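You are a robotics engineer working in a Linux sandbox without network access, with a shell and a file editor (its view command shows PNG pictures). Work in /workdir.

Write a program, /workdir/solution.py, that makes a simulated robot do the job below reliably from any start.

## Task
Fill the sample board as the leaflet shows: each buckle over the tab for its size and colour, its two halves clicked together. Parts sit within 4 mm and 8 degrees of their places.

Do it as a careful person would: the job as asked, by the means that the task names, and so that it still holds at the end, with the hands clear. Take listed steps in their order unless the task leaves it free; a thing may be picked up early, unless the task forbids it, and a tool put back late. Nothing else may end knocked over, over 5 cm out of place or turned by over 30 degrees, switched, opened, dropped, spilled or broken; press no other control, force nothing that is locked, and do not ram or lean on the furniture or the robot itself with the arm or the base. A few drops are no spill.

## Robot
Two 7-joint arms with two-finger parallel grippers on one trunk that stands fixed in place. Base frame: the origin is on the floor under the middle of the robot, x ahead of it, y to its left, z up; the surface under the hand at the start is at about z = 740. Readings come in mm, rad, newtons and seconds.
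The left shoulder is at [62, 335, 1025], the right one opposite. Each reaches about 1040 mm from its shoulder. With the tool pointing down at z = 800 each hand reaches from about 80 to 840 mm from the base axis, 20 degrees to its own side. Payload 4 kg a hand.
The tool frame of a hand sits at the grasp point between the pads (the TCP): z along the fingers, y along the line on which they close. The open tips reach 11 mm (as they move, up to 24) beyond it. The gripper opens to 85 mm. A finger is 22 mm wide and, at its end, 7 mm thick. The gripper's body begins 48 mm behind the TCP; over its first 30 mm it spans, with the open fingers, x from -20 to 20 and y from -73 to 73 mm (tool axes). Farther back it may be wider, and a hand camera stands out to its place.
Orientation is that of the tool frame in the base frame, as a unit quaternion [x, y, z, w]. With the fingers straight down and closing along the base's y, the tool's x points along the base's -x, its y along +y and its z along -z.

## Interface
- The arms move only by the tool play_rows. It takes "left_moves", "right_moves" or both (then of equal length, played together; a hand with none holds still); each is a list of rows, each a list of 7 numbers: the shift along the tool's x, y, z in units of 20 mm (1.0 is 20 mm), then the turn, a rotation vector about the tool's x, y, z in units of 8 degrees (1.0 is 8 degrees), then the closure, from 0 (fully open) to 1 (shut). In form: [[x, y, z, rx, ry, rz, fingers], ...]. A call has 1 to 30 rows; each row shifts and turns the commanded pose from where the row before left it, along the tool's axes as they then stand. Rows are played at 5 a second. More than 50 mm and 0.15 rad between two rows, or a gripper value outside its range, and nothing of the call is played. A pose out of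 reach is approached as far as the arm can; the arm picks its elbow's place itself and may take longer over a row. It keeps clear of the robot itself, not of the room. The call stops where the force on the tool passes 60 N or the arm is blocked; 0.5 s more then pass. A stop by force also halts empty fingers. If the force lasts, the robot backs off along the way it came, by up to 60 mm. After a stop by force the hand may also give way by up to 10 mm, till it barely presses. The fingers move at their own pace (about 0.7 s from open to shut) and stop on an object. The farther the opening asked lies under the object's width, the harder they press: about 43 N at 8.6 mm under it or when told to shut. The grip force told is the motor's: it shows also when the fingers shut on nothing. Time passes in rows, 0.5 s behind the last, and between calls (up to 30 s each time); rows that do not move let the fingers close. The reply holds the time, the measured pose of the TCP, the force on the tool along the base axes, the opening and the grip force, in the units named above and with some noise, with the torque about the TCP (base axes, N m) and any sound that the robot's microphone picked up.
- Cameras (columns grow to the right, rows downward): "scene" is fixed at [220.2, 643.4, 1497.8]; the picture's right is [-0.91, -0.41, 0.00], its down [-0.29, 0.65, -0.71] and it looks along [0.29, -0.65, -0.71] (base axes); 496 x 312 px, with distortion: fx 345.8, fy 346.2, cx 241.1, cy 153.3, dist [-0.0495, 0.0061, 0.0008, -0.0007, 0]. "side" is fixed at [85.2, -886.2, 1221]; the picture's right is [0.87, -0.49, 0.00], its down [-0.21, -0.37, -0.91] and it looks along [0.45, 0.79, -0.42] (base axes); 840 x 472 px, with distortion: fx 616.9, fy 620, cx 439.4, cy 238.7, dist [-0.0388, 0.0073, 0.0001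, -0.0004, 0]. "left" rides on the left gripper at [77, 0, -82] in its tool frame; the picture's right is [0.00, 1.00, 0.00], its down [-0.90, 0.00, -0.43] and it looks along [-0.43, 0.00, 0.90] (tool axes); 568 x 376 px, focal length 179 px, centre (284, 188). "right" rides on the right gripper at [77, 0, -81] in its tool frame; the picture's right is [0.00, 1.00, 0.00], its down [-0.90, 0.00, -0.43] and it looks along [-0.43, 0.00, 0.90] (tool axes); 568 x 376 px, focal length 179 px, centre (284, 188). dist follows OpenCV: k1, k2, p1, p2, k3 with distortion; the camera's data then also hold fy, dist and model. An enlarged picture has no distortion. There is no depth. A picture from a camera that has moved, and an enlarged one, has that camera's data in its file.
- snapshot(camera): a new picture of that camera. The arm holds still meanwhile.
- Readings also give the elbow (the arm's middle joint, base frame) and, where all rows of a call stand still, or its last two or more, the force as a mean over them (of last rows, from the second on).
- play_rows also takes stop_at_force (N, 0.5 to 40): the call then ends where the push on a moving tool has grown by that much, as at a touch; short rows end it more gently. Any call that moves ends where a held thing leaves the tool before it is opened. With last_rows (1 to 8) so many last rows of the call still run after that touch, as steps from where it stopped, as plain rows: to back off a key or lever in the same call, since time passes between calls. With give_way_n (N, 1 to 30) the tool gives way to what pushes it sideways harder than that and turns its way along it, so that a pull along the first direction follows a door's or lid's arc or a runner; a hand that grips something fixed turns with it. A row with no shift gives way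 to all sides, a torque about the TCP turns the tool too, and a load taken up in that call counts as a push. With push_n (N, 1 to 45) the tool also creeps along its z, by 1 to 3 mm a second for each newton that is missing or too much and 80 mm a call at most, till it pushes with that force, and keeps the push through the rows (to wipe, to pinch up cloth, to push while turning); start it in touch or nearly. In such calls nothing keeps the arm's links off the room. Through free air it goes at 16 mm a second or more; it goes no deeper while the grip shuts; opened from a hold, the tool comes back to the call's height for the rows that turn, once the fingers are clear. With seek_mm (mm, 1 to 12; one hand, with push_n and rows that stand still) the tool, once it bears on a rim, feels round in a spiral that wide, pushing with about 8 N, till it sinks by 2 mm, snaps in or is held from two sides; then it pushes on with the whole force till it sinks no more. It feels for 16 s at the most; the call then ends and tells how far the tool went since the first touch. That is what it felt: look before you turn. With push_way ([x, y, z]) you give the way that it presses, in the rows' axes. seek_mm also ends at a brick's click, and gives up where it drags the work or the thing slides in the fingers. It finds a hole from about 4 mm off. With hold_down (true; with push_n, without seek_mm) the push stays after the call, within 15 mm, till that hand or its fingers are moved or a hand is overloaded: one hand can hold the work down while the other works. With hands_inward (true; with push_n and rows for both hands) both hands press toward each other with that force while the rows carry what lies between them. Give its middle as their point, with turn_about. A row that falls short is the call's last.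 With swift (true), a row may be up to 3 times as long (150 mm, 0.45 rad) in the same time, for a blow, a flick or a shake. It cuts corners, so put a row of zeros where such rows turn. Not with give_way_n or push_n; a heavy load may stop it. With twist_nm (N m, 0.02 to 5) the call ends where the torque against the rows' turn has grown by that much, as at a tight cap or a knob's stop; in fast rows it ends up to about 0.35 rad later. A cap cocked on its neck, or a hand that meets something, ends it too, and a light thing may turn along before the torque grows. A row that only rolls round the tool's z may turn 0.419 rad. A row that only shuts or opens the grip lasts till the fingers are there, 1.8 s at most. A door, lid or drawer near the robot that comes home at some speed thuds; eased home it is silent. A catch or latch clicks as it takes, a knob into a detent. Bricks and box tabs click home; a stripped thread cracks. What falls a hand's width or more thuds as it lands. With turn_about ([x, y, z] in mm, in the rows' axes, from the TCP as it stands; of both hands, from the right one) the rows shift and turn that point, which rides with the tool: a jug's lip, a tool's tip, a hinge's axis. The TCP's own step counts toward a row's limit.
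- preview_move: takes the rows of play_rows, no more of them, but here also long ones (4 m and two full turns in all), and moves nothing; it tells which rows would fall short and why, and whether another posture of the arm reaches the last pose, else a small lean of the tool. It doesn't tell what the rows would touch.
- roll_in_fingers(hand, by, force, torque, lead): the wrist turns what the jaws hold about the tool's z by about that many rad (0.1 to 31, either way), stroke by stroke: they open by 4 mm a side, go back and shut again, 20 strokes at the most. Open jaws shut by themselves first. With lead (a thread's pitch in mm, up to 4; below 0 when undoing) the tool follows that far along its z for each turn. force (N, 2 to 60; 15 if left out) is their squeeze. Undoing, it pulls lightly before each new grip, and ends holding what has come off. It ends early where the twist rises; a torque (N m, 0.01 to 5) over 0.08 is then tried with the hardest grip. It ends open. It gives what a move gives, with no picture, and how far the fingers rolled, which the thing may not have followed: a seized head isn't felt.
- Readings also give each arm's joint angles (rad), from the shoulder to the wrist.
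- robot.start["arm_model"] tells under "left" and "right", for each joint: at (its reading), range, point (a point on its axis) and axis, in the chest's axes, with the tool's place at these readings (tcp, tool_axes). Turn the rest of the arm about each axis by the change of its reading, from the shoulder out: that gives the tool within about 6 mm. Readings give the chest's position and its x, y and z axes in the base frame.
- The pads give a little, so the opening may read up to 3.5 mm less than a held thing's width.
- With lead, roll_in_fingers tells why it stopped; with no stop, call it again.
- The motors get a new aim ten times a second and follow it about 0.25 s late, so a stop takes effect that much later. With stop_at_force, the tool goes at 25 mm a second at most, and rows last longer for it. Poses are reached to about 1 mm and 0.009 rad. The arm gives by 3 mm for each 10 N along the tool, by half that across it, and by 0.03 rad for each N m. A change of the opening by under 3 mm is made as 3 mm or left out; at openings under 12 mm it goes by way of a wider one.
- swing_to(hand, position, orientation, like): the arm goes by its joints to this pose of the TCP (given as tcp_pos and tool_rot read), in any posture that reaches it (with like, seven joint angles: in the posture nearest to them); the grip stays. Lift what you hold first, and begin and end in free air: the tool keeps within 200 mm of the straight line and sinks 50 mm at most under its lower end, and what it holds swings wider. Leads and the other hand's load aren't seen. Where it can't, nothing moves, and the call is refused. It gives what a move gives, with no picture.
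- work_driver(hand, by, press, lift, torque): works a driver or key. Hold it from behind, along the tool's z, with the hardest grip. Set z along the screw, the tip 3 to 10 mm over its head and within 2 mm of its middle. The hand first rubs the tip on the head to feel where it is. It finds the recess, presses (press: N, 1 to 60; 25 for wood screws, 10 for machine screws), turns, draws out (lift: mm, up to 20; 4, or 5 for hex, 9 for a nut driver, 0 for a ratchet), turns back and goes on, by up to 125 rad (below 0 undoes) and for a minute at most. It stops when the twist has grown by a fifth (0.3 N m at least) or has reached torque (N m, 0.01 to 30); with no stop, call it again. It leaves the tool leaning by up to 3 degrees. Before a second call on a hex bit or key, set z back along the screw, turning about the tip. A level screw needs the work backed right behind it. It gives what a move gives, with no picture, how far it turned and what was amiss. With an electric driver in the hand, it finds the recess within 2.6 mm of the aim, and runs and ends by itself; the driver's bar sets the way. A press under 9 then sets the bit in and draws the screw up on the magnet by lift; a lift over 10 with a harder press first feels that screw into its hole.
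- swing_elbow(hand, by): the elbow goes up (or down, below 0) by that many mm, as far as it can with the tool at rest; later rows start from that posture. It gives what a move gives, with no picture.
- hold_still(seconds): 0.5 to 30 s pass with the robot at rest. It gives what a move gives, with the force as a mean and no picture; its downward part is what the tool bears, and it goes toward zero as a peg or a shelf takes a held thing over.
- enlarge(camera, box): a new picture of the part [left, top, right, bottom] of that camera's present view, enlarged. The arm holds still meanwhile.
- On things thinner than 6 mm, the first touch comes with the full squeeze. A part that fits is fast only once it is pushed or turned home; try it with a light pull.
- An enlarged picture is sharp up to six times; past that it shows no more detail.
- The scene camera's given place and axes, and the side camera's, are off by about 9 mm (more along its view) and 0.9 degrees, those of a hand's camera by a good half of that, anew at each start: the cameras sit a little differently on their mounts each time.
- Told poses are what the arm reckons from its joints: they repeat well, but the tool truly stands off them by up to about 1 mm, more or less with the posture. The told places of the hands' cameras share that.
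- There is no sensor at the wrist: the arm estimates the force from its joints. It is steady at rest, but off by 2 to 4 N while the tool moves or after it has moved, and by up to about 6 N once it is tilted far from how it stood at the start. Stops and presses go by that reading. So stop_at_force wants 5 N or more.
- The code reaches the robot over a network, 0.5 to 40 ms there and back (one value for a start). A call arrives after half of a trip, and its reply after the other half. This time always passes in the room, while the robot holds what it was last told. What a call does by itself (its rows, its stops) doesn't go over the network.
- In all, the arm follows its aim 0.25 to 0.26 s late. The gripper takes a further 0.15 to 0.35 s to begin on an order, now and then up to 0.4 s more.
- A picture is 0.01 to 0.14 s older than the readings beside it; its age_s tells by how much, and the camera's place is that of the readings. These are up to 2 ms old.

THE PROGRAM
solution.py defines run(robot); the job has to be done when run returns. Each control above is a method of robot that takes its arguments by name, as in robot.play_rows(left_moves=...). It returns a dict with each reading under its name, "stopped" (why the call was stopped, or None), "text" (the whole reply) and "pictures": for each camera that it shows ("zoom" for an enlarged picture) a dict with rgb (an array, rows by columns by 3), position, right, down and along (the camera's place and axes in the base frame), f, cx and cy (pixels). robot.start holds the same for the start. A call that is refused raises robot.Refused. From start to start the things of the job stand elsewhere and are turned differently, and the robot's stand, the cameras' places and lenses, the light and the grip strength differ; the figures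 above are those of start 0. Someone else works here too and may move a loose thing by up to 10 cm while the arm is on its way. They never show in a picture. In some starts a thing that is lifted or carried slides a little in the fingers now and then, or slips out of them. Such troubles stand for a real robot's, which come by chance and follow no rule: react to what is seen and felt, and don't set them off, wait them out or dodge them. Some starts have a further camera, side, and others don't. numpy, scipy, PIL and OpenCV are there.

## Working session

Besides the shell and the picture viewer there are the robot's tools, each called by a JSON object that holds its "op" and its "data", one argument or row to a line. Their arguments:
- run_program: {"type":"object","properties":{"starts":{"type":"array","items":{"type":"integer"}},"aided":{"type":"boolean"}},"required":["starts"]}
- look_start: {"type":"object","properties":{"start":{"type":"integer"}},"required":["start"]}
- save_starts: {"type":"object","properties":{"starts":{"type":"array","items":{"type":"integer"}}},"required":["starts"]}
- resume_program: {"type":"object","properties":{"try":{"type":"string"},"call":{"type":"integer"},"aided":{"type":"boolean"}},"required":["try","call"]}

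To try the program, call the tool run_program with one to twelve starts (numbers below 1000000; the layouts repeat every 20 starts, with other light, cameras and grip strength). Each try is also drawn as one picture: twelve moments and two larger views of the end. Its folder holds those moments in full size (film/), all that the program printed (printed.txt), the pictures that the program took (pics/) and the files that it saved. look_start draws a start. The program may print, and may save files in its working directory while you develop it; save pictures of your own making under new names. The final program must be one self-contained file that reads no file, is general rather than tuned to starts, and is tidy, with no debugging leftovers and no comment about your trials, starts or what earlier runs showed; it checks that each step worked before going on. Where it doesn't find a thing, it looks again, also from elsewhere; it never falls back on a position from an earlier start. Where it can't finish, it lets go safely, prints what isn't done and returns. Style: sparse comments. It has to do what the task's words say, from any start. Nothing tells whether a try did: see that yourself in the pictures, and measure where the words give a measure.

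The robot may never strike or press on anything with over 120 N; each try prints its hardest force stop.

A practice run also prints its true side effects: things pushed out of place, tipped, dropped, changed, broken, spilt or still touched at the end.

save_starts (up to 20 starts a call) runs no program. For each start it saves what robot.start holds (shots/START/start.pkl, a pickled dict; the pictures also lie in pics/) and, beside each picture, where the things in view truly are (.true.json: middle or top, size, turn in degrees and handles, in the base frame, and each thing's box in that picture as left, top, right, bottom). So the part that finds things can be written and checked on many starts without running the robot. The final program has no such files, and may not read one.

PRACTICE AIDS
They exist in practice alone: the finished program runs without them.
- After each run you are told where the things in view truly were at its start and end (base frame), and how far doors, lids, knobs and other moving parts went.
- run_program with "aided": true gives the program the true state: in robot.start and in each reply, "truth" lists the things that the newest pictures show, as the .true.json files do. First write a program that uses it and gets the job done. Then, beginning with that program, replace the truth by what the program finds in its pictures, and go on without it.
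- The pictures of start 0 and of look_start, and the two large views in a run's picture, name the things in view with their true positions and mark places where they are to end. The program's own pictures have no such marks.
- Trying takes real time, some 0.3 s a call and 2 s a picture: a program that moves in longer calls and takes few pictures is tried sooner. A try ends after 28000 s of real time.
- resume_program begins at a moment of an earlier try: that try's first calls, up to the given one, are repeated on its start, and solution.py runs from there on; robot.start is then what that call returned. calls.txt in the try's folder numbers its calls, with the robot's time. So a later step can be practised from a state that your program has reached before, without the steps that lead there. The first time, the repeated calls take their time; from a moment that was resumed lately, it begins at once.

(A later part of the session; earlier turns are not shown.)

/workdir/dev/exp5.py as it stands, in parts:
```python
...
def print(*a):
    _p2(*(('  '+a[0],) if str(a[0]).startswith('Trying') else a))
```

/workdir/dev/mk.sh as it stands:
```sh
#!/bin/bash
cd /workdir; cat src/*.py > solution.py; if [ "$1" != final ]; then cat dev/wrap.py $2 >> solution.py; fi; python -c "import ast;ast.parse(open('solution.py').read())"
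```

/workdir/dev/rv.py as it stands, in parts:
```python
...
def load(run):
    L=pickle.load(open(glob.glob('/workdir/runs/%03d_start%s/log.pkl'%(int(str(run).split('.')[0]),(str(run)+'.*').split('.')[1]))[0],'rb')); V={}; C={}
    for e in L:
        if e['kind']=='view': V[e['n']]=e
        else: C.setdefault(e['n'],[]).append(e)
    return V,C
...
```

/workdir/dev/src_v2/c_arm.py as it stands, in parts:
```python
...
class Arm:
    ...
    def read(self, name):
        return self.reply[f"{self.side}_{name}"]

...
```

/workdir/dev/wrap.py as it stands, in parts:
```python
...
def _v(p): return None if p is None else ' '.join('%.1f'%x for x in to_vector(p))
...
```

View /workdir/runs/019_start212/film.png

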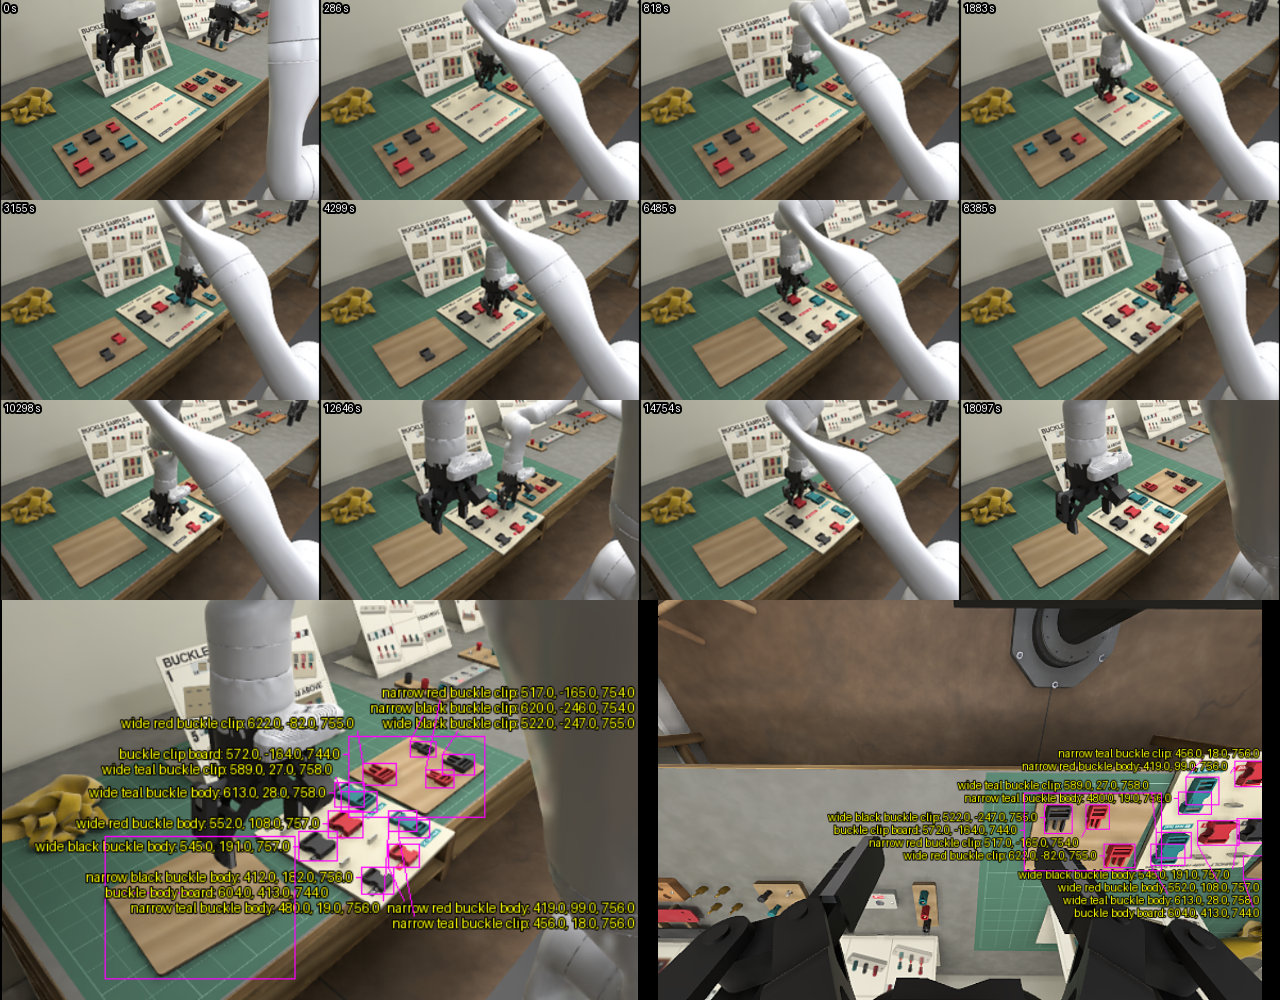

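```bash
cd /workdir && ls runs/019_start212 && ls runs/019_start212/pics | wc -l && sed -n 1,150p runs/019_start212/calls.txt | cut -c1-200; cat dev/wrap.py; cat dev/ps.py
```

```text
calls.txt
film
film.png
pics
printed.txt
solution.py
6968
1 16.2 s swing_to
2 17.8 s play_rows
3 17.8 s snapshot
4 20.4 s play_rows
5 20.5 s snapshot
6 22.7 s play_rows
7 22.7 s snapshot
8 26.3 s play_rows
9 26.4 s snapshot
10 29.8 s play_rows
11 29.8 s snapshot
12 33.6 s play_rows
13 33.6 s snapshot
14 38.6 s play_rows
15 38.6 s snapshot
16 43.1 s play_rows
17 46.5 s play_rows
18 46.5 s snapshot
19 48.1 s play_rows
20 48.1 s snapshot
21 50.4 s play_rows
22 50.4 s snapshot
23 54.0 s play_rows
24 54.0 s snapshot
25 57.4 s play_rows
26 57.5 s snapshot
27 61.1 s play_rows
28 61.1 s snapshot
29 66.1 s play_rows
30 66.2 s snapshot
31 69.8 s play_rows
32 69.8 s enlarge
33 74.2 s play_rows
34 74.2 s enlarge
35 75.9 s play_rows
36 77.0 s play_rows
37 79.2 s play_rows
38 80.9 s play_rows
39 81.0 s enlarge
40 83.0 s play_rows
41 86.7 s play_rows
42 86.8 s snapshot
43 86.9 s enlarge
44 88.7 s play_rows
45 89.8 s play_rows
46 91.0 s play_rows
47 92.1 s play_rows
48 93.7 s play_rows
49 95.2 s play_rows
50 96.3 s play_rows
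51 96.4 s snapshot
52 96.5 s enlarge
53 98.1 s play_rows
54 99.2 s play_rows
55 100.3 s play_rows
56 101.5 s play_rows
57 104.0 s play_rows
58 105.6 s play_rows
59 106.7 s play_rows
60 108.1 s play_rows
61 108.1 s snapshot
62 108.2 s enlarge
63 110.0 s play_rows
64 111.2 s play_rows
65 112.3 s play_rows
66 113.4 s play_rows
67 115.0 s play_rows
68 116.5 s play_rows
69 117.7 s play_rows
70 117.7 s snapshot
71 117.8 s enlarge
72 119.7 s play_rows
73 120.8 s play_rows
74 122.0 s play_rows
75 123.1 s play_rows
76 125.8 s play_rows
77 127.4 s play_rows
78 128.9 s play_rows
79 128.9 s snapshot
80 129.0 s enlarge
81 130.3 s play_rows
82 131.4 s play_rows
83 132.6 s play_rows
84 133.7 s play_rows
85 138.3 s play_rows
86 140.3 s play_rows
87 142.0 s play_rows
88 143.2 s play_rows
89 143.2 s enlarge
90 144.8 s play_rows
91 145.9 s play_rows
92 147.1 s play_rows
93 148.2 s play_rows
94 150.4 s play_rows
95 152.1 s play_rows
96 152.2 s enlarge
97 154.2 s play_rows
98 155.7 s play_rows
99 155.7 s snapshot
100 155.8 s enlarge
101 157.4 s play_rows
102 158.6 s play_rows
103 159.7 s play_rows
104 160.9 s play_rows
105 163.2 s play_rows
106 164.7 s play_rows
107 166.0 s play_rows
108 166.1 s snapshot
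109 166.2 s enlarge
110 167.8 s play_rows
111 168.9 s play_rows
112 170.1 s play_rows
113 171.2 s play_rows
114 172.7 s play_rows
115 174.2 s play_rows
116 175.4 s play_rows
117 175.4 s snapshot
118 175.5 s enlarge
119 177.1 s play_rows
120 178.3 s play_rows
121 179.4 s play_rows
122 180.6 s play_rows
123 181.8 s play_rows
124 183.4 s play_rows
125 184.5 s play_rows
126 184.6 s snapshot
127 184.7 s enlarge
128 186.3 s play_rows
129 187.4 s play_rows
130 188.5 s play_rows
131 189.8 s play_rows
132 192.4 s play_rows
133 193.9 s play_rows
134 195.5 s play_rows
135 195.5 s snapshot
136 195.6 s enlarge
137 196.8 s play_rows
138 198.0 s play_rows
139 199.1 s play_rows
140 203.7 s play_rows
141 205.6 s play_rows
142 207.4 s play_rows
143 208.5 s play_rows
144 208.6 s enlarge
145 210.2 s play_rows
146 211.3 s play_rows
147 212.5 s play_rows
148 213.6 s play_rows
149 215.8 s play_rows
150 217.5 s play_rows


# ---- development wrapper
import pickle as _pk, time as _time, traceback as _tb, zlib as _z
np.set_printoptions(precision=2,suppress=True,linewidth=200)
_OUT=open('trace.txt','w'); _print=print
def print(*a):
    _print(*a,file=_OUT,flush=True)
    t=' '.join(map(str,a))
    if not t.startswith((' ','>>')): _print(t[-600:])
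def tilt(pose): return np.degrees(np.arccos(np.clip(pose[2,2],-1,1)))
_LOG=[]; _S={'n':0,'t':0,'truth':{}}
def _v(p): return None if p is None else ' '.join('%.1f'%x for x in to_vector(p))
_view_init=View.__init__
def _vi(self,picture,mount,opening,white=CREAM):
    _view_init(self,picture,mount,opening,white); _S['n']+=1; self.n=_S['n']
    pic={k:v for k,v in picture.items() if k!='rgb'}; pic['png']=cv2.imencode('.png',np.asarray(picture['rgb']))[1]
    _LOG.append(dict(kind='view',n=self.n,pic=pic,mount=mount.copy(),opening=opening,white=white,truth=_S.get('last')))
View.__init__=_vi
def _logged(name,show):
    f=globals()[name]
    def g(view,*a,**k):
        r=f(view,*a,**k); _LOG.append(dict(kind=name,n=view.n,a=tuple([k for k,s in SHAPES.items() if s is x][0] if isinstance(x,Shape) else list(x) if isinstance(x,dict) else x for x in a),k=k,r=tuple(r) if name.startswith('fit') and 0 else (r.pose,r.support,r.count) if name.startswith('fit') else [tuple(x) for x in r])); print('    #%d'%view.n,name,show(a,r)); return r
    globals()[name]=g
_logged('fit_board',lambda a,r:'%s | d %s | s %.2f n %d'%(_v(r.pose),_v(inv(a[0])@r.pose),r.support,r.count))
_logged('fit_part',lambda a,r:'%s %s | d %s | s %.2f n %d'%(a[1],_v(r.pose),_v(inv(a[2])@r.pose),r.support,r.count))
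_logged('search_parts',lambda a,r:a[0]+' '+' ; '.join('%s %s (%d %d %d)'%(*n,*p[:2,3],heading(p)) for n,p in r))
_logged('find_patches',lambda a,r:a[0]+' '+' ; '.join('%d (%d %d %d) %dx%d'%(p.area,*p.middle[:2],p.angle,p.length,p.width) for p in r))
_cal=calibrate
def calibrate(v,f):
    r=_cal(v,f); print('  CAL mount',_v(r[0]),'board',_v(r[1]),'scatter %.2f'%r[2],len(v)); return r
def _trace(cls,name,show):
    f=getattr(cls,name)
    def g(self,*a,**k):
        if show is None: print('>>',name,*[str(x) for x in a if isinstance(x,Part)],'t=%.0f'%_S['t'],'call',_S.get('calls'))
        r=f(self,*a,**k)
        if show: print('   ',self.side[0],name,show(self,a,r))
        return r
    setattr(cls,name,g)
for _n in 'calibrate survey search bring slide_in pinch withdraw inspect find_board into_lay_by lay_flat grab'.split():
    if hasattr(Job,_n): _trace(Job,_n,None)
_trace(Arm,'feel',lambda s,a,r:'%s off %s F %s'%(r,_v(inv(a[0])@s.pose),s.read('wrist_force')))
_trace(Arm,'align',lambda s,a,r:'off %s'%_v(inv(a[0])@s.pose))
_trace(Arm,'grip',lambda s,a,r:'%.0f -> %s N %s z %.1f F %s'%(a[0],s.read('opening'),s.read('grip_force'),s.pose[2,3],s.read('wrist_force')))
_trace(Arm,'swing',lambda s,a,r:'%s %s'%(_v(s.pose),s.read('joint angles')))
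_plan=Job.plan
def _pl(self,part,ch):
    r=_plan(self,part,ch); print('    plan',r[0].side,tuple(r[1]),'tilt %.0f'%tilt(r[2]),'seat' if r[3] is part.seat else 'layby'); return r
Job.plan=_pl
_trace(Arm,'centre_on',lambda s,a,r:_v(a[0]))
_look=Arm.look
def _lk(self,*a,**k):
    v=_look(self,*a,**k); _LOG[-1].update(side=self.side,tcp=self.pose); return v
Arm.look=_lk
class _R:
    def __init__(s,r): s.r=r; s.start=r.start; s.Refused=r.Refused
    def __getattr__(s,n):
        def g(**k):
            _S['calls']=_S.get('calls',0)+1
            r=getattr(s.r,n)(**k); _S['t']=r.get('time_s',_S['t'])
            if r.get('truth') is not None and r.get('pictures'): _S['last']=r['truth']
            if r.get('heard'): print('    HEARD',r['heard'])
            if r.get('stopped') and 'as was asked' not in r['stopped']: print('    STOPPED',r['stopped'])
            if 'out of reach' in r.get('text',''): print('    REACH',r['text'][:200].replace('\n',' '))
            return r
        return g
_run=run
def run(robot):
    t=_time.time()
    try: _run(_R(robot))
    except Exception: print(_tb.format_exc())
    print('END sim %.0f real %.0f pictures %d calls %s'%(_S['t'],_time.time()-t,_S['n'],_S.get('calls')))
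    _pk.dump(_LOG,open('log.pkl','wb'))
import sys,glob,cv2,numpy as np,os
d=sys.argv[1]; lo,hi=int(sys.argv[2]),int(sys.argv[3])
fs=sorted((int(os.path.basename(f).split('_')[0]),f) for f in glob.glob(f'/workdir/runs/{d}/pics/*.png'))
ims=[]
for n,f in fs:
    if lo<=n<=hi:
        im=cv2.resize(cv2.imread(f),(284,188),interpolation=cv2.INTER_AREA); ims.append(cv2.putText(im,os.path.basename(f)[:-4],(3,14),0,.45,(0,255,255),1))
ims=ims[:36]
while len(ims)%6: ims.append(ims[0]*0)
cv2.imwrite('/workdir/dev/a.png',np.vstack([np.hstack(ims[i:i+6]) for i in range(0,len(ims),6)]))
```

```bash
cd /workdir && ls runs/019_start212/pics | head -50 | tr '\n' ' '; python dev/ps.py 019_start212 0 140; cat runs/019_start212/printed.txt
```

```text
000_left.json 000_left.png 000_right.json 000_right.png 000_scene.json 000_scene.png 000_side.json 000_side.png 004_right.json 004_right.png 006_right.json 006_right.png 009_right.json 009_right.png 011_right.json 011_right.png 014_right.json 014_right.png 016_right.json 016_right.png 019_right.json 019_right.png 023_left.json 023_left.png 025_left.json 025_left.png 027_left.json 027_left.png 030_left.json 030_left.png 032_left.json 032_left.png 035_left.json 035_left.png 038_left.json 038_left.png 040_zoom.json 040_zoom.png 043_zoom.json 043_zoom.png 049_zoom.json 049_zoom.png 053_left.json 053_left.png 054_zoom.json 054_zoom.png 063_left.json 063_left.png 064_zoom.json 064_zoom.png Trying again: the left arm fell short
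Trying again: the left arm fell short
Trying again: the left arm fell short
Not done: wide red body, wide black body, wide red clip, wide black clip, narrow red body, narrow black body, narrow red clip, narrow black clip
```

View /workdir/dev/a.png

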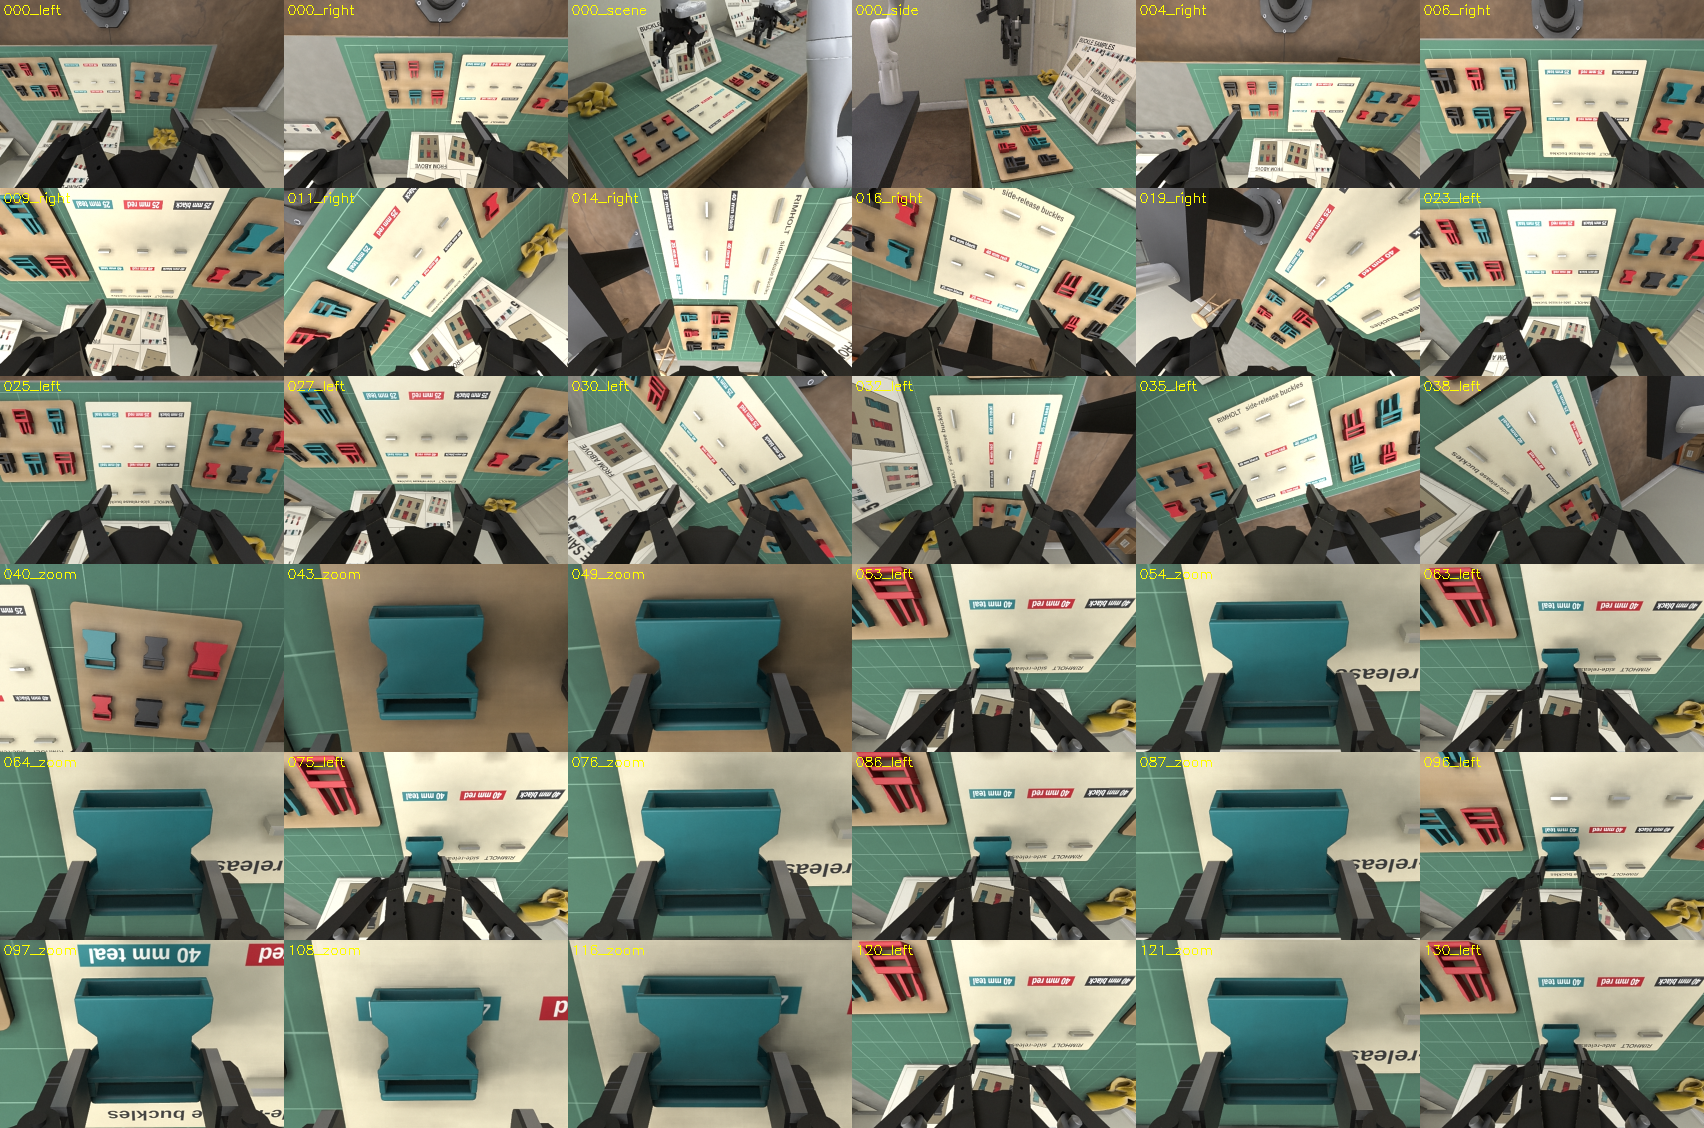

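```bash
cd /workdir && cat > dev/exp6.py <<'EOF'


# ---- experiment: stop early, log joints
_LIMIT=110
class _Quit(BaseException): pass
_play=Arm.play
def _pl2(self,rows,**o):
    if _S.get('calls',0)>_LIMIT: raise _Quit()
    r=_play(self,rows,**o)
    print('      call',_S['calls'],self.side[0],_v(self.pose),'J',self.read('joint angles'),'F',self.read('wrist_force'),'elbow',self.read('elbow'),'|',r, '|', self.reply['text'][:160].replace('\n',' '))
    return r
Arm.play=_pl2
_run2=run
def run(robot):
    try: _run2(robot)
    except _Quit: _pk.dump(_LOG,open('log.pkl','wb'))
EOF
dev/mk.sh dev dev/exp6.py
```

```text
(no output)
```

{"op": "run_program", "data": {
  "starts": [212],
  "aided": true
}}

```text
start 212: the program ran to its end; ended at 164 s after 111 calls; force stops 0; side effects: buckle wide teal body is still touched; picture: runs/020_start212/film.png
truly, at the start (base frame, mm): wide black buckle body middle [655.0, 407.0, 755.0], turned -96.0 degrees; wide red buckle body middle [566.0, 499.0, 755.0], turned -96.0 degrees; wide teal buckle body middle [550.0, 335.0, 755.0], turned -96.0 degrees; narrow black buckle body middle [554.0, 417.0, 754.0], turned -96.0 degrees; narrow red buckle body middle [644.0, 326.0, 754.0], turned -96.0 degrees; narrow teal buckle body middle [660.0, 489.0, 754.0], turned -96.0 degrees; wide black buckle clip middle [522.0, -247.0, 755.0], turned -89.0 degrees; wide red buckle clip middle [622.0, -82.0, 755.0], turned -89.0 degrees; wide teal buckle clip middle [623.0, -164.0, 755.0], turned -89.0 degrees; narrow black buckle clip middle [620.0, -246.0, 754.0], turned -89.0 degrees; narrow red buckle clip middle [517.0, -165.0, 754.0], turned -89.0 degrees; narrow teal buckle clip middle [516.0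, -83.0, 754.0], turned -89.0 degrees; buckle clip board middle [572.0, -164.0, 744.0], turned -89.0 degrees; buckle body board middle [604.0, 413.0, 744.0], turned -96.0 degrees; buckle sample board middle [615.0, 120.0, 751.0], turned -90.0 degrees; leaflet middle [918.0, 15.0, 873.0], turned -91.0 degrees
truly, at the end (base frame, mm): wide black buckle body middle [655.0, 407.0, 755.0], turned -96.0 degrees; wide red buckle body middle [566.0, 499.0, 755.0], turned -96.0 degrees; wide teal buckle body middle [697.0, 37.0, 769.0], turned -90.0 degrees; narrow black buckle body middle [554.0, 417.0, 754.0], turned -96.0 degrees; narrow red buckle body middle [644.0, 326.0, 754.0], turned -96.0 degrees; narrow teal buckle body middle [660.0, 489.0, 754.0], turned -96.0 degrees; wide black buckle clip middle [522.0, -247.0, 755.0], turned -89.0 degrees; wide red buckle clip middle [622.0, -82.0, 755.0], turned -89.0 degrees; wide teal buckle clip middle [623.0, -164.0, 755.0], turned -89.0 degrees; narrow black buckle clip middle [620.0, -246.0, 754.0], turned -89.0 degrees; narrow red buckle clip middle [517.0, -165.0, 754.0], turned -89.0 degrees; narrow teal buckle clip middle [516.0, -83.0, 754.0], turned -89.0 degrees; buckle sample board middle [614.0, 120.0, 751.0], turned -90.0 degrees; leaflet middle [918.0, 15.0, 873.0], turned -91.0 degrees; buckle clip board middle [572.0, -164.0, 744.0], turned -89.0 degrees; buckle body board middle [604.0, 413.0, 744.0], turned -96.0 degrees
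```

```bash
cd /workdir && cut -c1-330 runs/020_start212/trace.txt | grep -v "fit_part\|fit_board" | sed -n 1,75p; python - <<'EOF'
import pickle,glob
f=glob.glob('/workdir/shots/*/start.pkl')[0]
s=pickle.load(open(f,'rb'))
for side in ('left','right'):
    m=s['arm_model'][side]
    print(side, m if not isinstance(m,dict) else {k:v for k,v in m.items()})
EOF
```

```text
    l swing 380.0 450.1 1030.0 -0.1 0.3 0.1 [-1.353, 0.742, -1.772, 1.77, 0.719, 1.562, 2.641]
>> calibrate t=16 call 1
>> find_board t=16 call 1
      call 2 r 450.0 -60.2 1010.2 0.1 -0.1 0.1 J [0.185, 0.508, -0.675, 1.419, 0.319, 1.323, 2.267] F [0.1, -2.4, -0.4] elbow [259.1, -300.2, 1393.9] | None | time_s: 17.7 left_tcp_pos: [379.9, 450.2, 1030.1] left_tool_rot: [-0.001, 1.0, -0.001, -0.003] left_wrist_force: [-0.1, -0.1, 1.1] left_mean force: [-0.12, -0.1
      call 4 r 552.5 49.5 892.5 -0.1 12.2 -0.2 J [0.445, 1.101, -0.585, 0.644, 0.368, 1.641, 2.354] F [0.3, -2.1, 0.1] elbow [400.0, -175.0, 1218.1] | None | time_s: 20.2 left_tcp_pos: [380.0, 450.2, 1030.1] left_tool_rot: [-0.001, 1.0, -0.001, -0.003] left_wrist_force: [-0.4, 0.2, 1.5] left_mean force: [-0.45, 0.12,
      call 6 r 576.8 120.1 898.4 0.0 -17.9 0.1 J [0.637, 0.906, -0.421, 1.037, 0.642, 1.108, 2.018] F [0.7, -1.8, -0.2] elbow [328.1, -139.1, 1286.0] | None | time_s: 22.4 left_tcp_pos: [380.0, 450.0, 1030.0] left_tool_rot: [-0.001, 1.0, -0.001, -0.003] left_wrist_force: [-0.2, 0.2, 1.4] left_mean force: [-0.22, 0.2, 
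      call 8 r 579.8 68.9 888.9 20.8 -8.6 -44.6 J [0.398, 0.754, -0.403, 1.41, 0.365, 0.66, 1.459] F [-1.3, 0.0, 0.3] elbow [325.8, -224.2, 1333.2] | None | time_s: 26.1 left_tcp_pos: [380.0, 450.1, 1030.0] left_tool_rot: [-0.001, 1.0, -0.001, -0.003] left_wrist_force: [-0.2, 0.4, 1.2] left_mean force: [-0.09, 0.47,
      call 10 r 583.9 85.5 900.3 -0.0 -0.4 -89.8 J [0.614, 1.021, -0.192, 0.677, 0.169, 1.452, 0.838] F [0.5, -2.3, -0.9] elbow [355.9, -127.9, 1245.9] | None | time_s: 29.5 left_tcp_pos: [380.0, 450.1, 1030.0] left_tool_rot: [-0.001, 1.0, -0.001, -0.003] left_wrist_force: [-0.5, 0.4, 1.3] left_mean force: [-0.44, 0.35,
      call 12 r 573.2 108.5 896.3 10.9 2.4 -159.6 J [0.749, 0.906, 0.059, 0.929, -0.002, 1.178, -0.367] F [1.0, -1.9, -1.7] elbow [305.9, -108.0, 1283.9] | None | time_s: 33.3 left_tcp_pos: [380.0, 450.1, 1030.0] left_tool_rot: [-0.001, 1.0, -0.001, -0.003] left_wrist_force: [-0.5, 0.4, 1.4] left_mean force: [-0.44, 0.43,
      call 14 r 515.9 23.7 892.5 -16.2 9.3 -59.8 J [0.534, 1.058, -0.353, 0.7, 0.236, 1.719, 1.328] F [1.5, -1.9, 1.1] elbow [376.9, -149.1, 1233.1] | None | time_s: 38.3 left_tcp_pos: [380.0, 450.1, 1030.0] left_tool_rot: [-0.001, 1.0, -0.001, -0.003] left_wrist_force: [-0.6, 0.5, 1.3] left_mean force: [-0.61, 0.5, 
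  CAL mount 0.4 1.2 11.9 -0.5 -0.1 -0.6 board 616.0 120.6 749.7 0.0 0.0 0.2 scatter 0.18 6
>> calibrate t=38 call 15
      call 16 r 380.9 -449.1 1030.5 0.0 0.1 0.2 J [-1.382, 0.384, -1.379, 1.768, 0.389, 1.316, 3.06] F [1.1, -0.7, 0.1] elbow [77.9, -480.9, 1417.0] | None | time_s: 42.8 left_tcp_pos: [380.0, 450.0, 1030.0] left_tool_rot: [-0.001, 1.0, -0.001, -0.003] left_wrist_force: [-0.8, 0.6, 0.6] left_mean force: [-0.75, 0.54,
>> find_board t=43 call 16
      call 17 l 616.9 119.9 920.8 0.2 -0.3 -0.5 J [-0.068, 1.037, -1.162, 1.08, 0.92, 1.508, 2.269] F [-0.4, 2.0, 1.0] elbow [417.8, 363.2, 1244.1] | None | time_s: 46.1 left_tcp_pos: [616.9, 119.9, 920.8] left_tool_rot: [0.004, 1.0, 0.002, 0.003] left_wrist_force: [-0.4, 2.0, 1.0] left_mean force: [0.36, 1.7, 1.13]
      call 19 l 639.0 127.6 893.7 -0.2 11.8 0.5 J [0.054, 1.206, -1.115, 0.651, 0.869, 1.768, 2.487] F [-1.1, -0.1, 1.3] elbow [450.9, 316.7, 1180.0] | None | time_s: 47.8 left_tcp_pos: [639.0, 127.6, 893.7] left_tool_rot: [-0.004, 0.995, -0.002, -0.103] left_wrist_force: [-1.1, -0.1, 1.3] left_mean force: [-0.67, -0.
      call 21 l 589.8 118.4 897.7 -0.1 -17.8 -0.1 J [-0.157, 0.878, -1.122, 1.595, 1.148, 1.1, 1.88] F [1.3, 0.2, 2.9] elbow [375.2, 388.9, 1298.2] | None | time_s: 50.0 left_tcp_pos: [589.8, 118.4, 897.7] left_tool_rot: [0.001, 0.988, -0.001, 0.155] left_wrist_force: [1.3, 0.2, 2.9] left_mean force: [1.03, 0.15, 2.
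      call 23 l 592.6 169.3 889.4 -20.6 -8.5 44.5 J [-0.475, 0.878, -1.147, 1.707, 0.944, 0.785, 1.391] F [-0.7, 1.6, 1.3] elbow [340.0, 485.1, 1297.9] | None | time_s: 53.6 left_tcp_pos: [592.6, 169.3, 889.4] left_tool_rot: [-0.376, 0.907, -0.174, 0.072] left_wrist_force: [-0.7, 1.6, 1.3] left_mean force: [-0.57, 1.72,
      call 25 l 621.1 133.7 899.9 0.1 -0.3 90.0 J [-0.03, 0.953, -0.874, 1.115, 0.698, 1.354, 0.817] F [0.6, 0.3, 1.9] elbow [400.1, 347.0, 1272.9] | None | time_s: 57.0 left_tcp_pos: [621.1, 133.7, 899.9] left_tool_rot: [0.707, -0.707, -0.001, -0.002] left_wrist_force: [0.6, 0.3, 1.9] left_mean force: [0.53, 0.62, 
      call 27 l 585.6 131.1 896.6 -11.0 2.4 159.3 J [0.009, 0.721, -0.613, 1.459, 0.492, 0.967, -0.375] F [0.6, 0.7, 1.9] elbow [335.1, 334.1, 1343.0] | None | time_s: 60.9 left_tcp_pos: [585.6, 131.1, 896.6] left_tool_rot: [0.982, -0.176, 0.068, 0.015] left_wrist_force: [0.6, 0.7, 1.9] left_mean force: [0.68, 0.63, 1.
      call 29 l 609.5 133.0 892.7 16.4 9.4 60.0 J [0.166, 1.169, -0.86, 0.628, 0.738, 1.848, 1.454] F [-0.8, -0.5, 0.4] elbow [440.9, 273.9, 1194.1] | None | time_s: 65.9 left_tcp_pos: [609.5, 133.0, 892.7] left_tool_rot: [-0.498, 0.853, 0.136, -0.078] left_wrist_force: [-0.8, -0.5, 0.4] left_mean force: [-0.75, -0.4
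  CAL mount 1.4 1.5 -16.8 -0.1 0.1 0.2 board 615.6 119.9 748.6 0.0 0.0 0.0 scatter 0.18 6
>> bring wide teal body t=66 call 30
>> search wide teal body t=66 call 30
>> survey t=66 call 30
      call 31 l 621.3 400.4 913.0 -0.2 -0.5 -0.2 J [-0.628, 1.018, -1.216, 1.236, 0.934, 1.456, 2.676] F [1.6, 0.0, -0.4] elbow [341.0, 547.1, 1251.0] | None | time_s: 69.7 left_tcp_pos: [621.3, 400.4, 913.0] left_tool_rot: [0.002, 1.0, -0.002, 0.004] left_wrist_force: [1.6, 0.0, -0.4] left_mean force: [1.32, 0.49, -0.
    #15 search_parts teal wide body (524 339 -9) ; narrow body (637 488 0) ; narrow clip (653 488 -180) ; narrow clip (665 489 0) ; narrow body (545 353 -100) ; narrow body (530 332 -9) ; wide clip (656 477 -109) ; wide body (681 496 -160) ; wide body (637 481 19) ; wide clip (663 500 70) ; narrow clip (548 335 160) ; wide clip 
    #15 search_parts red wide body (541 503 -9) ; narrow body (623 330 -9) ; narrow body (665 321 170) ; narrow clip (639 327 170) ; narrow clip (648 326 0) ; narrow body (557 478 89) ; narrow body (561 520 -100) ; wide clip (564 497 -180) ; wide body (664 314 150) ; narrow clip (563 492 -180) ; wide body (623 335 -19) ; narrow 
    #15 search_parts black wide body (631 411 -9) ; wide body (679 402 170) ; narrow body (533 421 -9) ; narrow body (635 410 -9) ; narrow body (676 402 170) ; wide clip (651 407 -180) ; wide clip (659 406 -9) ; narrow clip (653 410 160) ; narrow clip (658 404 -19) ; narrow clip (558 417 170) ; wide body (524 416 -9) ; wide body
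    plan left (41, True, 46, 8) tilt 8 seat
      call 33 l 561.3 332.9 814.5 -0.5 -7.8 -5.9 J [-0.668, 1.03, -1.182, 1.754, 1.166, 1.047, 2.332] F [0.3, -0.2, 0.7] elbow [335.1, 559.1, 1246.1] | None | time_s: 73.0 left_tcp_pos: [561.3, 332.9, 814.5] left_tool_rot: [0.051, 0.996, -0.004, 0.068] left_wrist_force: [0.3, -0.2, 0.7] left_mean force: [0.28, -0.49, 
      call 35 l 562.7 334.0 788.0 -0.5 -7.8 -5.9 J [-0.653, 1.068, -1.136, 1.766, 1.215, 1.004, 2.302] F [-0.8, 1.5, 1.7] elbow [345.1, 558.7, 1232.8] | None | time_s: 74.6 left_tcp_pos: [562.7, 334.0, 788.0] left_tool_rot: [0.051, 0.996, -0.004, 0.068] left_wrist_force: [-0.8, 1.5, 1.7] left_mean force: [-0.66, 1.37, 
      call 36 l 562.8 334.4 788.6 -0.1 -8.1 -5.4 J [-0.649, 1.061, -1.131, 1.773, 1.222, 0.998, 2.283] F [-0.8, 1.2, 1.5] elbow [345.0, 558.1, 1235.0] | None | time_s: 75.7 left_tcp_pos: [562.8, 334.4, 788.6] left_tool_rot: [0.047, 0.996, -0.001, 0.071] left_wrist_force: [-0.8, 1.2, 1.5] left_mean force: [-0.77, 1.27, 
      call 37 l 562.3 334.1 788.2 -0.5 -7.8 -5.4 J [-0.653, 1.065, -1.134, 1.768, 1.213, 1.002, 2.293] F [-1.1, 1.8, 1.8] elbow [344.9, 559.0, 1234.0] | None | time_s: 76.9 left_tcp_pos: [562.3, 334.1, 788.2] left_tool_rot: [0.047, 0.997, -0.004, 0.068] left_wrist_force: [-1.1, 1.8, 1.8] left_mean force: [-1.02, 1.71, 
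    l align off -0.1 0.2 -0.0 -0.1 0.2 0.2
      call 38 l 562.5 333.8 772.8 -0.6 -8.1 -5.9 J [-0.644, 1.084, -1.108, 1.784, 1.253, 0.969, 2.272] F [-0.7, 2.1, 2.3] elbow [350.1, 558.9, 1227.1] | None | time_s: 79.0 left_tcp_pos: [562.5, 333.8, 772.8] left_tool_rot: [0.051, 0.996, -0.005, 0.071] left_wrist_force: [-0.7, 2.1, 2.3] left_mean force: [-0.7, 2.09, 2
    l feel False off 0.2 -0.1 0.5 -0.2 -0.2 -0.2 F [-0.7, 2.1, 2.3]
      call 39 l 562.5 333.8 772.8 -0.6 -8.1 -5.9 J [-0.644, 1.084, -1.108, 1.784, 1.253, 0.969, 2.272] F [-0.7, 2.1, 2.3] elbow [350.1, 558.9, 1227.1] | None | time_s: 80.8 left_tcp_pos: [562.5, 333.8, 772.8] left_tool_rot: [0.051, 0.996, -0.005, 0.071] left_wrist_force: [-0.7, 2.1, 2.3] left_mean force: [-0.71, 2.11, 
    l grip 36 -> 46.0 N 22.9 z 772.8 F [-0.7, 2.1, 2.3]
    l centre_on -3.5 0.0 -21.8 0.4 8.3 0.4
      call 41 l 562.6 333.9 817.1 -0.6 -8.1 -5.9 J [-0.674, 1.025, -1.183, 1.756, 1.166, 1.044, 2.334] F [-0.1, 0.6, 1.7] elbow [333.1, 560.2, 1248.0] | None | time_s: 82.8 left_tcp_pos: [562.6, 333.9, 817.1] left_tool_rot: [0.051, 0.996, -0.005, 0.071] left_wrist_force: [-0.1, 0.6, 1.7] left_mean force: [-0.24, 0.63, 
      call 42 l 712.7 37.5 815.4 -0.3 -8.3 -0.2 J [0.171, 1.276, -1.052, 0.757, 1.096, 1.353, 2.311] F [-0.6, 1.2, 1.1] elbow [457.0, 269.9, 1152.4] | None | time_s: 86.5 left_tcp_pos: [712.7, 37.5, 815.4] left_tool_rot: [0.002, 0.997, -0.003, 0.072] left_wrist_force: [-0.6, 1.2, 1.1] left_mean force: [-0.43, 0.9, 0.
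    l centre_on -3.6 -0.0 -21.7 0.5 8.3 0.3
      call 45 l 711.4 37.0 786.0 -0.3 -8.3 -0.2 J [0.166, 1.307, -1.033, 0.789, 1.105, 1.302, 2.292] F [-0.9, 0.1, 0.4] elbow [461.1, 271.1, 1140.1] | None | time_s: 88.2 left_tcp_pos: [711.4, 37.0, 786.0] left_tool_rot: [0.002, 0.997, -0.003, 0.072] left_wrist_force: [-0.9, 0.1, 0.4] left_mean force: [-0.41, 0.3, 0.
      call 46 l 711.5 37.2 786.2 -0.3 -8.3 -0.2 J [0.166, 1.307, -1.033, 0.789, 1.105, 1.302, 2.292] F [-1.2, 0.3, 0.6] elbow [461.1, 271.1, 1140.1] | None | time_s: 89.4 left_tcp_pos: [711.5, 37.2, 786.2] left_tool_rot: [0.002, 0.997, -0.003, 0.072] left_wrist_force: [-1.2, 0.3, 0.6] left_mean force: [-1.13, 0.23, 0
      call 47 l 711.6 37.2 786.3 -0.6 -8.1 -0.7 J [0.164, 1.309, -1.035, 0.785, 1.101, 1.304, 2.304] F [-3.8, 0.8, 1.5] elbow [460.9, 272.0, 1138.8] | None | time_s: 90.5 left_tcp_pos: [711.6, 37.2, 786.3] left_tool_rot: [0.006, 0.997, -0.005, 0.071] left_wrist_force: [-3.8, 0.8, 1.5] left_mean force: [-4.08, 0.95, 1
      call 48 l 711.8 37.0 786.4 -0.3 -8.4 -0.2 J [0.166, 1.306, -1.031, 0.792, 1.105, 1.299, 2.29] F [-3.4, 0.8, 1.5] elbow [460.9, 272.0, 1139.9] | None | time_s: 91.6 left_tcp_pos: [711.8, 37.0, 786.4] left_tool_rot: [0.002, 0.997, -0.003, 0.073] left_wrist_force: [-3.4, 0.8, 1.5] left_mean force: [-3.66, 0.93, 1
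    l align off -0.0 -0.1 0.6 0.1 -0.1 0.1
      call 49 l 714.1 37.2 786.6 -0.5 -8.6 -0.1 J [0.168, 1.306, -1.026, 0.787, 1.103, 1.295, 2.29] F [0.7, 0.9, -0.6] elbow [460.0, 270.9, 1139.8] | stopped in row 4 (left hand): the force on the tool changed by as much as was asked; the commanded pose now lies on the row's line, as far along as the tool got | time_s: 93.0 left
    l feel True off 4.6 -0.0 16.8 0.0 -0.3 0.2 F [0.7, 0.9, -0.6]
      call 50 l 713.1 36.8 796.6 -0.5 -8.6 -0.1 J [0.169, 1.292, -1.03, 0.784, 1.094, 1.311, 2.293] F [0.7, 0.2, -1.3] elbow [459.0, 270.8, 1146.1] | None | time_s: 94.5 left_tcp_pos: [713.1, 36.8, 796.6] left_tool_rot: [0.001, 0.997, -0.004, 0.075] left_wrist_force: [0.7, 0.2, -1.3] left_mean force: [0.7, 0.35, -1.
      call 51 l 712.5 37.3 815.5 -0.5 -8.0 -0.5 J [0.175, 1.272, -1.037, 0.75, 1.073, 1.351, 2.327] F [-0.2, 1.4, 0.0] elbow [455.8, 269.1, 1153.7] | None | time_s: 95.6 left_tcp_pos: [712.5, 37.3, 815.5] left_tool_rot: [0.004, 0.998, -0.004, 0.07] left_wrist_force: [-0.2, 1.4, 0.0] left_mean force: [-0.31, 1.13, 0.
    l centre_on -3.6 -0.0 -21.7 0.5 8.3 0.3
      call 54 l 711.8 37.7 786.5 -0.8 -8.4 0.0 J [0.162, 1.3, -1.016, 0.796, 1.084, 1.286, 2.292] F [-0.1, -1.5, 3.2] elbow [459.9, 273.1, 1143.1] | None | time_s: 97.3 left_tcp_pos: [711.8, 37.7, 786.5] left_tool_rot: [0.0, 0.997, -0.007, 0.073] left_wrist_force: [-0.1, -1.5, 3.2] left_mean force: [-0.56, -1.16, 2
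      call 55 l 711.7 37.9 786.4 -0.1 -8.3 -0.6 J [0.171, 1.3, -1.011, 0.787, 1.087, 1.297, 2.302] F [-0.7, -0.7, 3.8] elbow [459.9, 270.1, 1142.0] | None | time_s: 98.5 left_tcp_pos: [711.7, 37.9, 786.4] left_tool_rot: [0.005, 0.997, -0.001, 0.072] left_wrist_force: [-0.7, -0.7, 3.8] left_mean force: [-0.58, -0.84,
      call 56 l 710.8 36.7 784.9 -0.5 -8.5 -0.2 J [0.168, 1.3, -1.011, 0.799, 1.087, 1.286, 2.288] F [-3.1, 1.5, 2.8] elbow [460.1, 270.9, 1143.1] | None | time_s: 99.6 left_tcp_pos: [710.8, 36.7, 784.9] left_tool_rot: [0.002, 0.997, -0.004, 0.074] left_wrist_force: [-3.1, 1.5, 2.8] left_mean force: [-2.32, 1.42, 2
      call 57 l 711.1 36.6 785.1 -0.5 -8.1 -0.2 J [0.171, 1.302, -1.012, 0.787, 1.084, 1.293, 2.297] F [-3.2, 0.7, 2.0] elbow [460.0, 270.0, 1140.9] | None | time_s: 100.8 left_tcp_pos: [711.1, 36.6, 785.1] left_tool_rot: [0.002, 0.997, -0.004, 0.071] left_wrist_force: [-3.2, 0.7, 2.0] left_mean force: [-3.24, 0.7, 1
    l align off -1.0 -0.7 -0.7 0.0 0.2 0.1
      call 58 l 711.1 36.8 784.9 -0.3 -8.0 -0.3 J [0.173, 1.304, -1.009, 0.78, 1.079, 1.299, 2.302] F [-2.7, 0.9, 2.5] elbow [459.9, 269.0, 1140.9] | stopped in row 4 (left hand): the force on the tool changed by as much as was asked; the commanded pose now lies on the row's line, as far along as the tool got | time_s: 102.1 lef
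    l feel True off 1.4 -0.7 15.4 0.1 0.3 -0.1 F [-2.7, 0.9, 2.5]
      call 59 l 712.7 37.2 794.8 -0.6 -8.3 -0.2 J [0.168, 1.29, -1.012, 0.782, 1.073, 1.3, 2.306] F [0.5, -0.2, 0.3] elbow [458.3, 270.9, 1147.0] | None | time_s: 103.6 left_tcp_pos: [712.7, 37.2, 794.8] left_tool_rot: [0.002, 0.997, -0.005, 0.072] left_wrist_force: [0.5, -0.2, 0.3] left_mean force: [0.45, -0.21, 
      call 60 l 712.2 37.6 816.4 -0.6 -8.4 -0.2 J [0.171, 1.262, -1.016, 0.77, 1.056, 1.332, 2.318] F [0.3, 0.8, 0.4] elbow [455.0, 270.1, 1158.0] | None | time_s: 104.8 left_tcp_pos: [712.2, 37.6, 816.4] left_tool_rot: [0.002, 0.997, -0.005, 0.073] left_wrist_force: [0.3, 0.8, 0.4] left_mean force: [0.08, 0.61, 0.
    l centre_on -3.6 -0.0 -21.7 0.5 8.3 0.3
      call 63 l 713.6 37.1 786.3 -0.3 -8.6 -0.3 J [0.175, 1.295, -0.991, 0.787, 1.07, 1.283, 2.302] F [-0.1, 2.4, 2.9] elbow [458.9, 268.0, 1144.0] | None | time_s: 106.7 left_tcp_pos: [713.6, 37.1, 786.3] left_tool_rot: [0.003, 0.997, -0.003, 0.075] left_wrist_force: [-0.1, 2.4, 2.9] left_mean force: [-0.21, 2.46, 
      call 64 l 713.7 37.2 786.4 -0.6 -8.3 -0.3 J [0.173, 1.299, -0.995, 0.78, 1.065, 1.286, 2.309] F [0.2, 2.0, 3.3] elbow [458.9, 268.9, 1143.2] | None | time_s: 107.8 left_tcp_pos: [713.7, 37.2, 786.4] left_tool_rot: [0.003, 0.997, -0.005, 0.072] left_wrist_force: [0.2, 2.0, 3.3] left_mean force: [0.27, 2.09, 3.
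      call 65 l 713.6 37.3 786.4 -0.7 -8.3 -0.3 J [0.169, 1.297, -0.995, 0.784, 1.065, 1.283, 2.309] F [0.3, 0.9, 4.3] elbow [458.9, 270.3, 1144.2] | None | time_s: 109.0 left_tcp_pos: [713.6, 37.3, 786.4] left_tool_rot: [0.003, 0.997, -0.006, 0.072] left_wrist_force: [0.3, 0.9, 4.3] left_mean force: [0.3, 1.0, 4.35
      call 66 l 713.5 37.3 786.3 -0.5 -8.4 -0.1 J [0.175, 1.297, -0.991, 0.784, 1.066, 1.285, 2.302] F [-0.2, 0.5, 5.3] elbow [458.8, 268.1, 1144.0] | None | time_s: 110.1 left_tcp_pos: [713.5, 37.3, 786.3] left_tool_rot: [0.001, 0.997, -0.004, 0.073] left_wrist_force: [-0.2, 0.5, 5.3] left_mean force: [-0.14, 0.59, 
    l align off -0.1 -0.2 0.5 0.0 -0.1 0.1
      call 67 l 713.3 37.5 786.3 -0.3 -8.4 -0.1 J [0.176, 1.297, -0.986, 0.778, 1.061, 1.288, 2.304] F [-0.1, 1.5, 2.3] elbow [458.9, 266.9, 1143.9] | stopped in row 5 (left hand): the force on the tool changed by as much as was asked; the commanded pose now lies on the row's line, as far along as the tool got | time_s: 111.6 le
    l feel True off 2.1 -0.1 16.8 0.1 -0.1 0.1 F [-0.1, 1.5, 2.3]
      call 68 l 713.5 38.2 795.8 -0.3 -8.4 -0.1 J [0.176, 1.283, -0.988, 0.775, 1.054, 1.3, 2.311] F [0.2, 1.4, 0.7] elbow [456.9, 268.1, 1149.0] | None | time_s: 113.2 left_tcp_pos: [713.5, 38.2, 795.8] left_tool_rot: [0.001, 0.997, -0.003, 0.073] left_wrist_force: [0.2, 1.4, 0.7] left_mean force: [0.11, 1.39, 0.
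      call 69 l 711.8 37.5 816.3 -0.3 -8.4 -0.1 J [0.18, 1.255, -0.991, 0.764, 1.037, 1.33, 2.32] F [1.6, 0.8, 0.6] elbow [452.9, 267.0, 1160.1] | None | time_s: 114.3 left_tcp_pos: [711.8, 37.5, 816.3] left_tool_rot: [0.001, 0.997, -0.003, 0.073] left_wrist_force: [1.6, 0.8, 0.6] left_mean force: [1.34, 0.91, 0.
    l centre_on -3.6 -0.0 -21.7 0.4 8.3 0.3
      call 72 l 711.0 37.0 784.9 -0.2 -8.3 -0.6 J [0.176, 1.29, -0.972, 0.792, 1.047, 1.278, 2.307] F [-0.4, 0.4, 0.2] elbow [458.0, 268.1, 1146.0] | None | time_s: 116.2 left_tcp_pos: [711.0, 37.0, 784.9] left_tool_rot: [0.005, 0.997, -0.002, 0.072] left_wrist_force: [-0.4, 0.4, 0.2] left_mean force: [-0.39, 0.43, 
      call 73 l 710.8 37.2 786.2 -0.2 -8.3 -0.1 J [0.176, 1.288, -0.97, 0.792, 1.045, 1.279, 2.3] F [0.1, 0.3, -0.4] elbow [457.9, 266.9, 1147.0] | None | time_s: 117.3 left_tcp_pos: [710.8, 37.2, 786.2] left_tool_rot: [0.001, 0.997, -0.002, 0.072] left_wrist_force: [0.1, 0.3, -0.4] left_mean force: [0.1, 0.35, -0
left {'at': [-0.27629, 0.47106, -0.84526, 1.38998, 0.35116, 1.43518, 2.5789], 'range': [[-3.05433, 3.05433], [-2.19911, 2.19911], [-3.05433, 3.05433], [0.03491, 2.53073], [-3.05433, 3.05433], [-2.04204, 2.04204], [-3.05433, 3.05433]], 'point': [[60.0, 330.0, -128.4], [58.5, 335.2, 0.0], [148.7, 367.4, 187.5], [237.6, 388.2, 377.1], [409.5, 273.1, 350.9], [498.3, 217.1, 336.5], [498.2, 217.2, 169.1]], 'axis': [[0.0, 0.0, -1.0], [-0.2728, 0.9621, 0.0], [0.4367, 0.1238, 0.8911], [0.4604, 0.8202, -0.3396], [0.8388, -0.5271, -0.1359], [0.5322, 0.8466, 0.0012], [0.0, 0.0015, -1.0]], 'slides': [False, False, False, False, False, False, False], 'tcp': [498.2, 217.4, 27.0], 'tool_axes': [[-1.0, -0.0015, 0.0], [-0.0015, 1.0, 0.0015], [0.0, 0.0015, -1.0]]}
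right {'at': [0.07173, 0.5969, -0.61226, 1.29992, 0.33842, 1.34495, 2.46772], 'range': [[-3.05433, 3.05433], [-2.19911, 2.19911], [-3.05433, 3.05433], [0.03491, 2.53073], [-3.05433, 3.05433], [-2.04204, 2.04204], [-3.05433, 3.05433]], 'point': [[60.0, -330.0, -128.4], [60.4, -335.4, 0.0], [178.8, -333.2, 174.0], [293.4, -319.8, 350.1], [448.5, -187.7, 305.8], [529.0, -122.9, 282.3], [529.2, -122.7, 114.9]], 'axis': [[0.0, 0.0, 1.0], [-0.0717, 0.9974, 0.0], [-0.5607, -0.0403, -0.8271], [-0.5328, 0.7821, 0.3231], [-0.7607, -0.6099, 0.222], [-0.6257, 0.7801, -0.0007], [-0.0021, -0.0007, 1.0]], 'slides': [False, False, False, False, False, False, False], 'tcp': [529.5, -122.5, -27.2], 'tool_axes': [[-1.0, -0.0021, -0.0021], [-0.0021, 1.0, 0.0007], [0.0021, 0.0007, -1.0]]}
```

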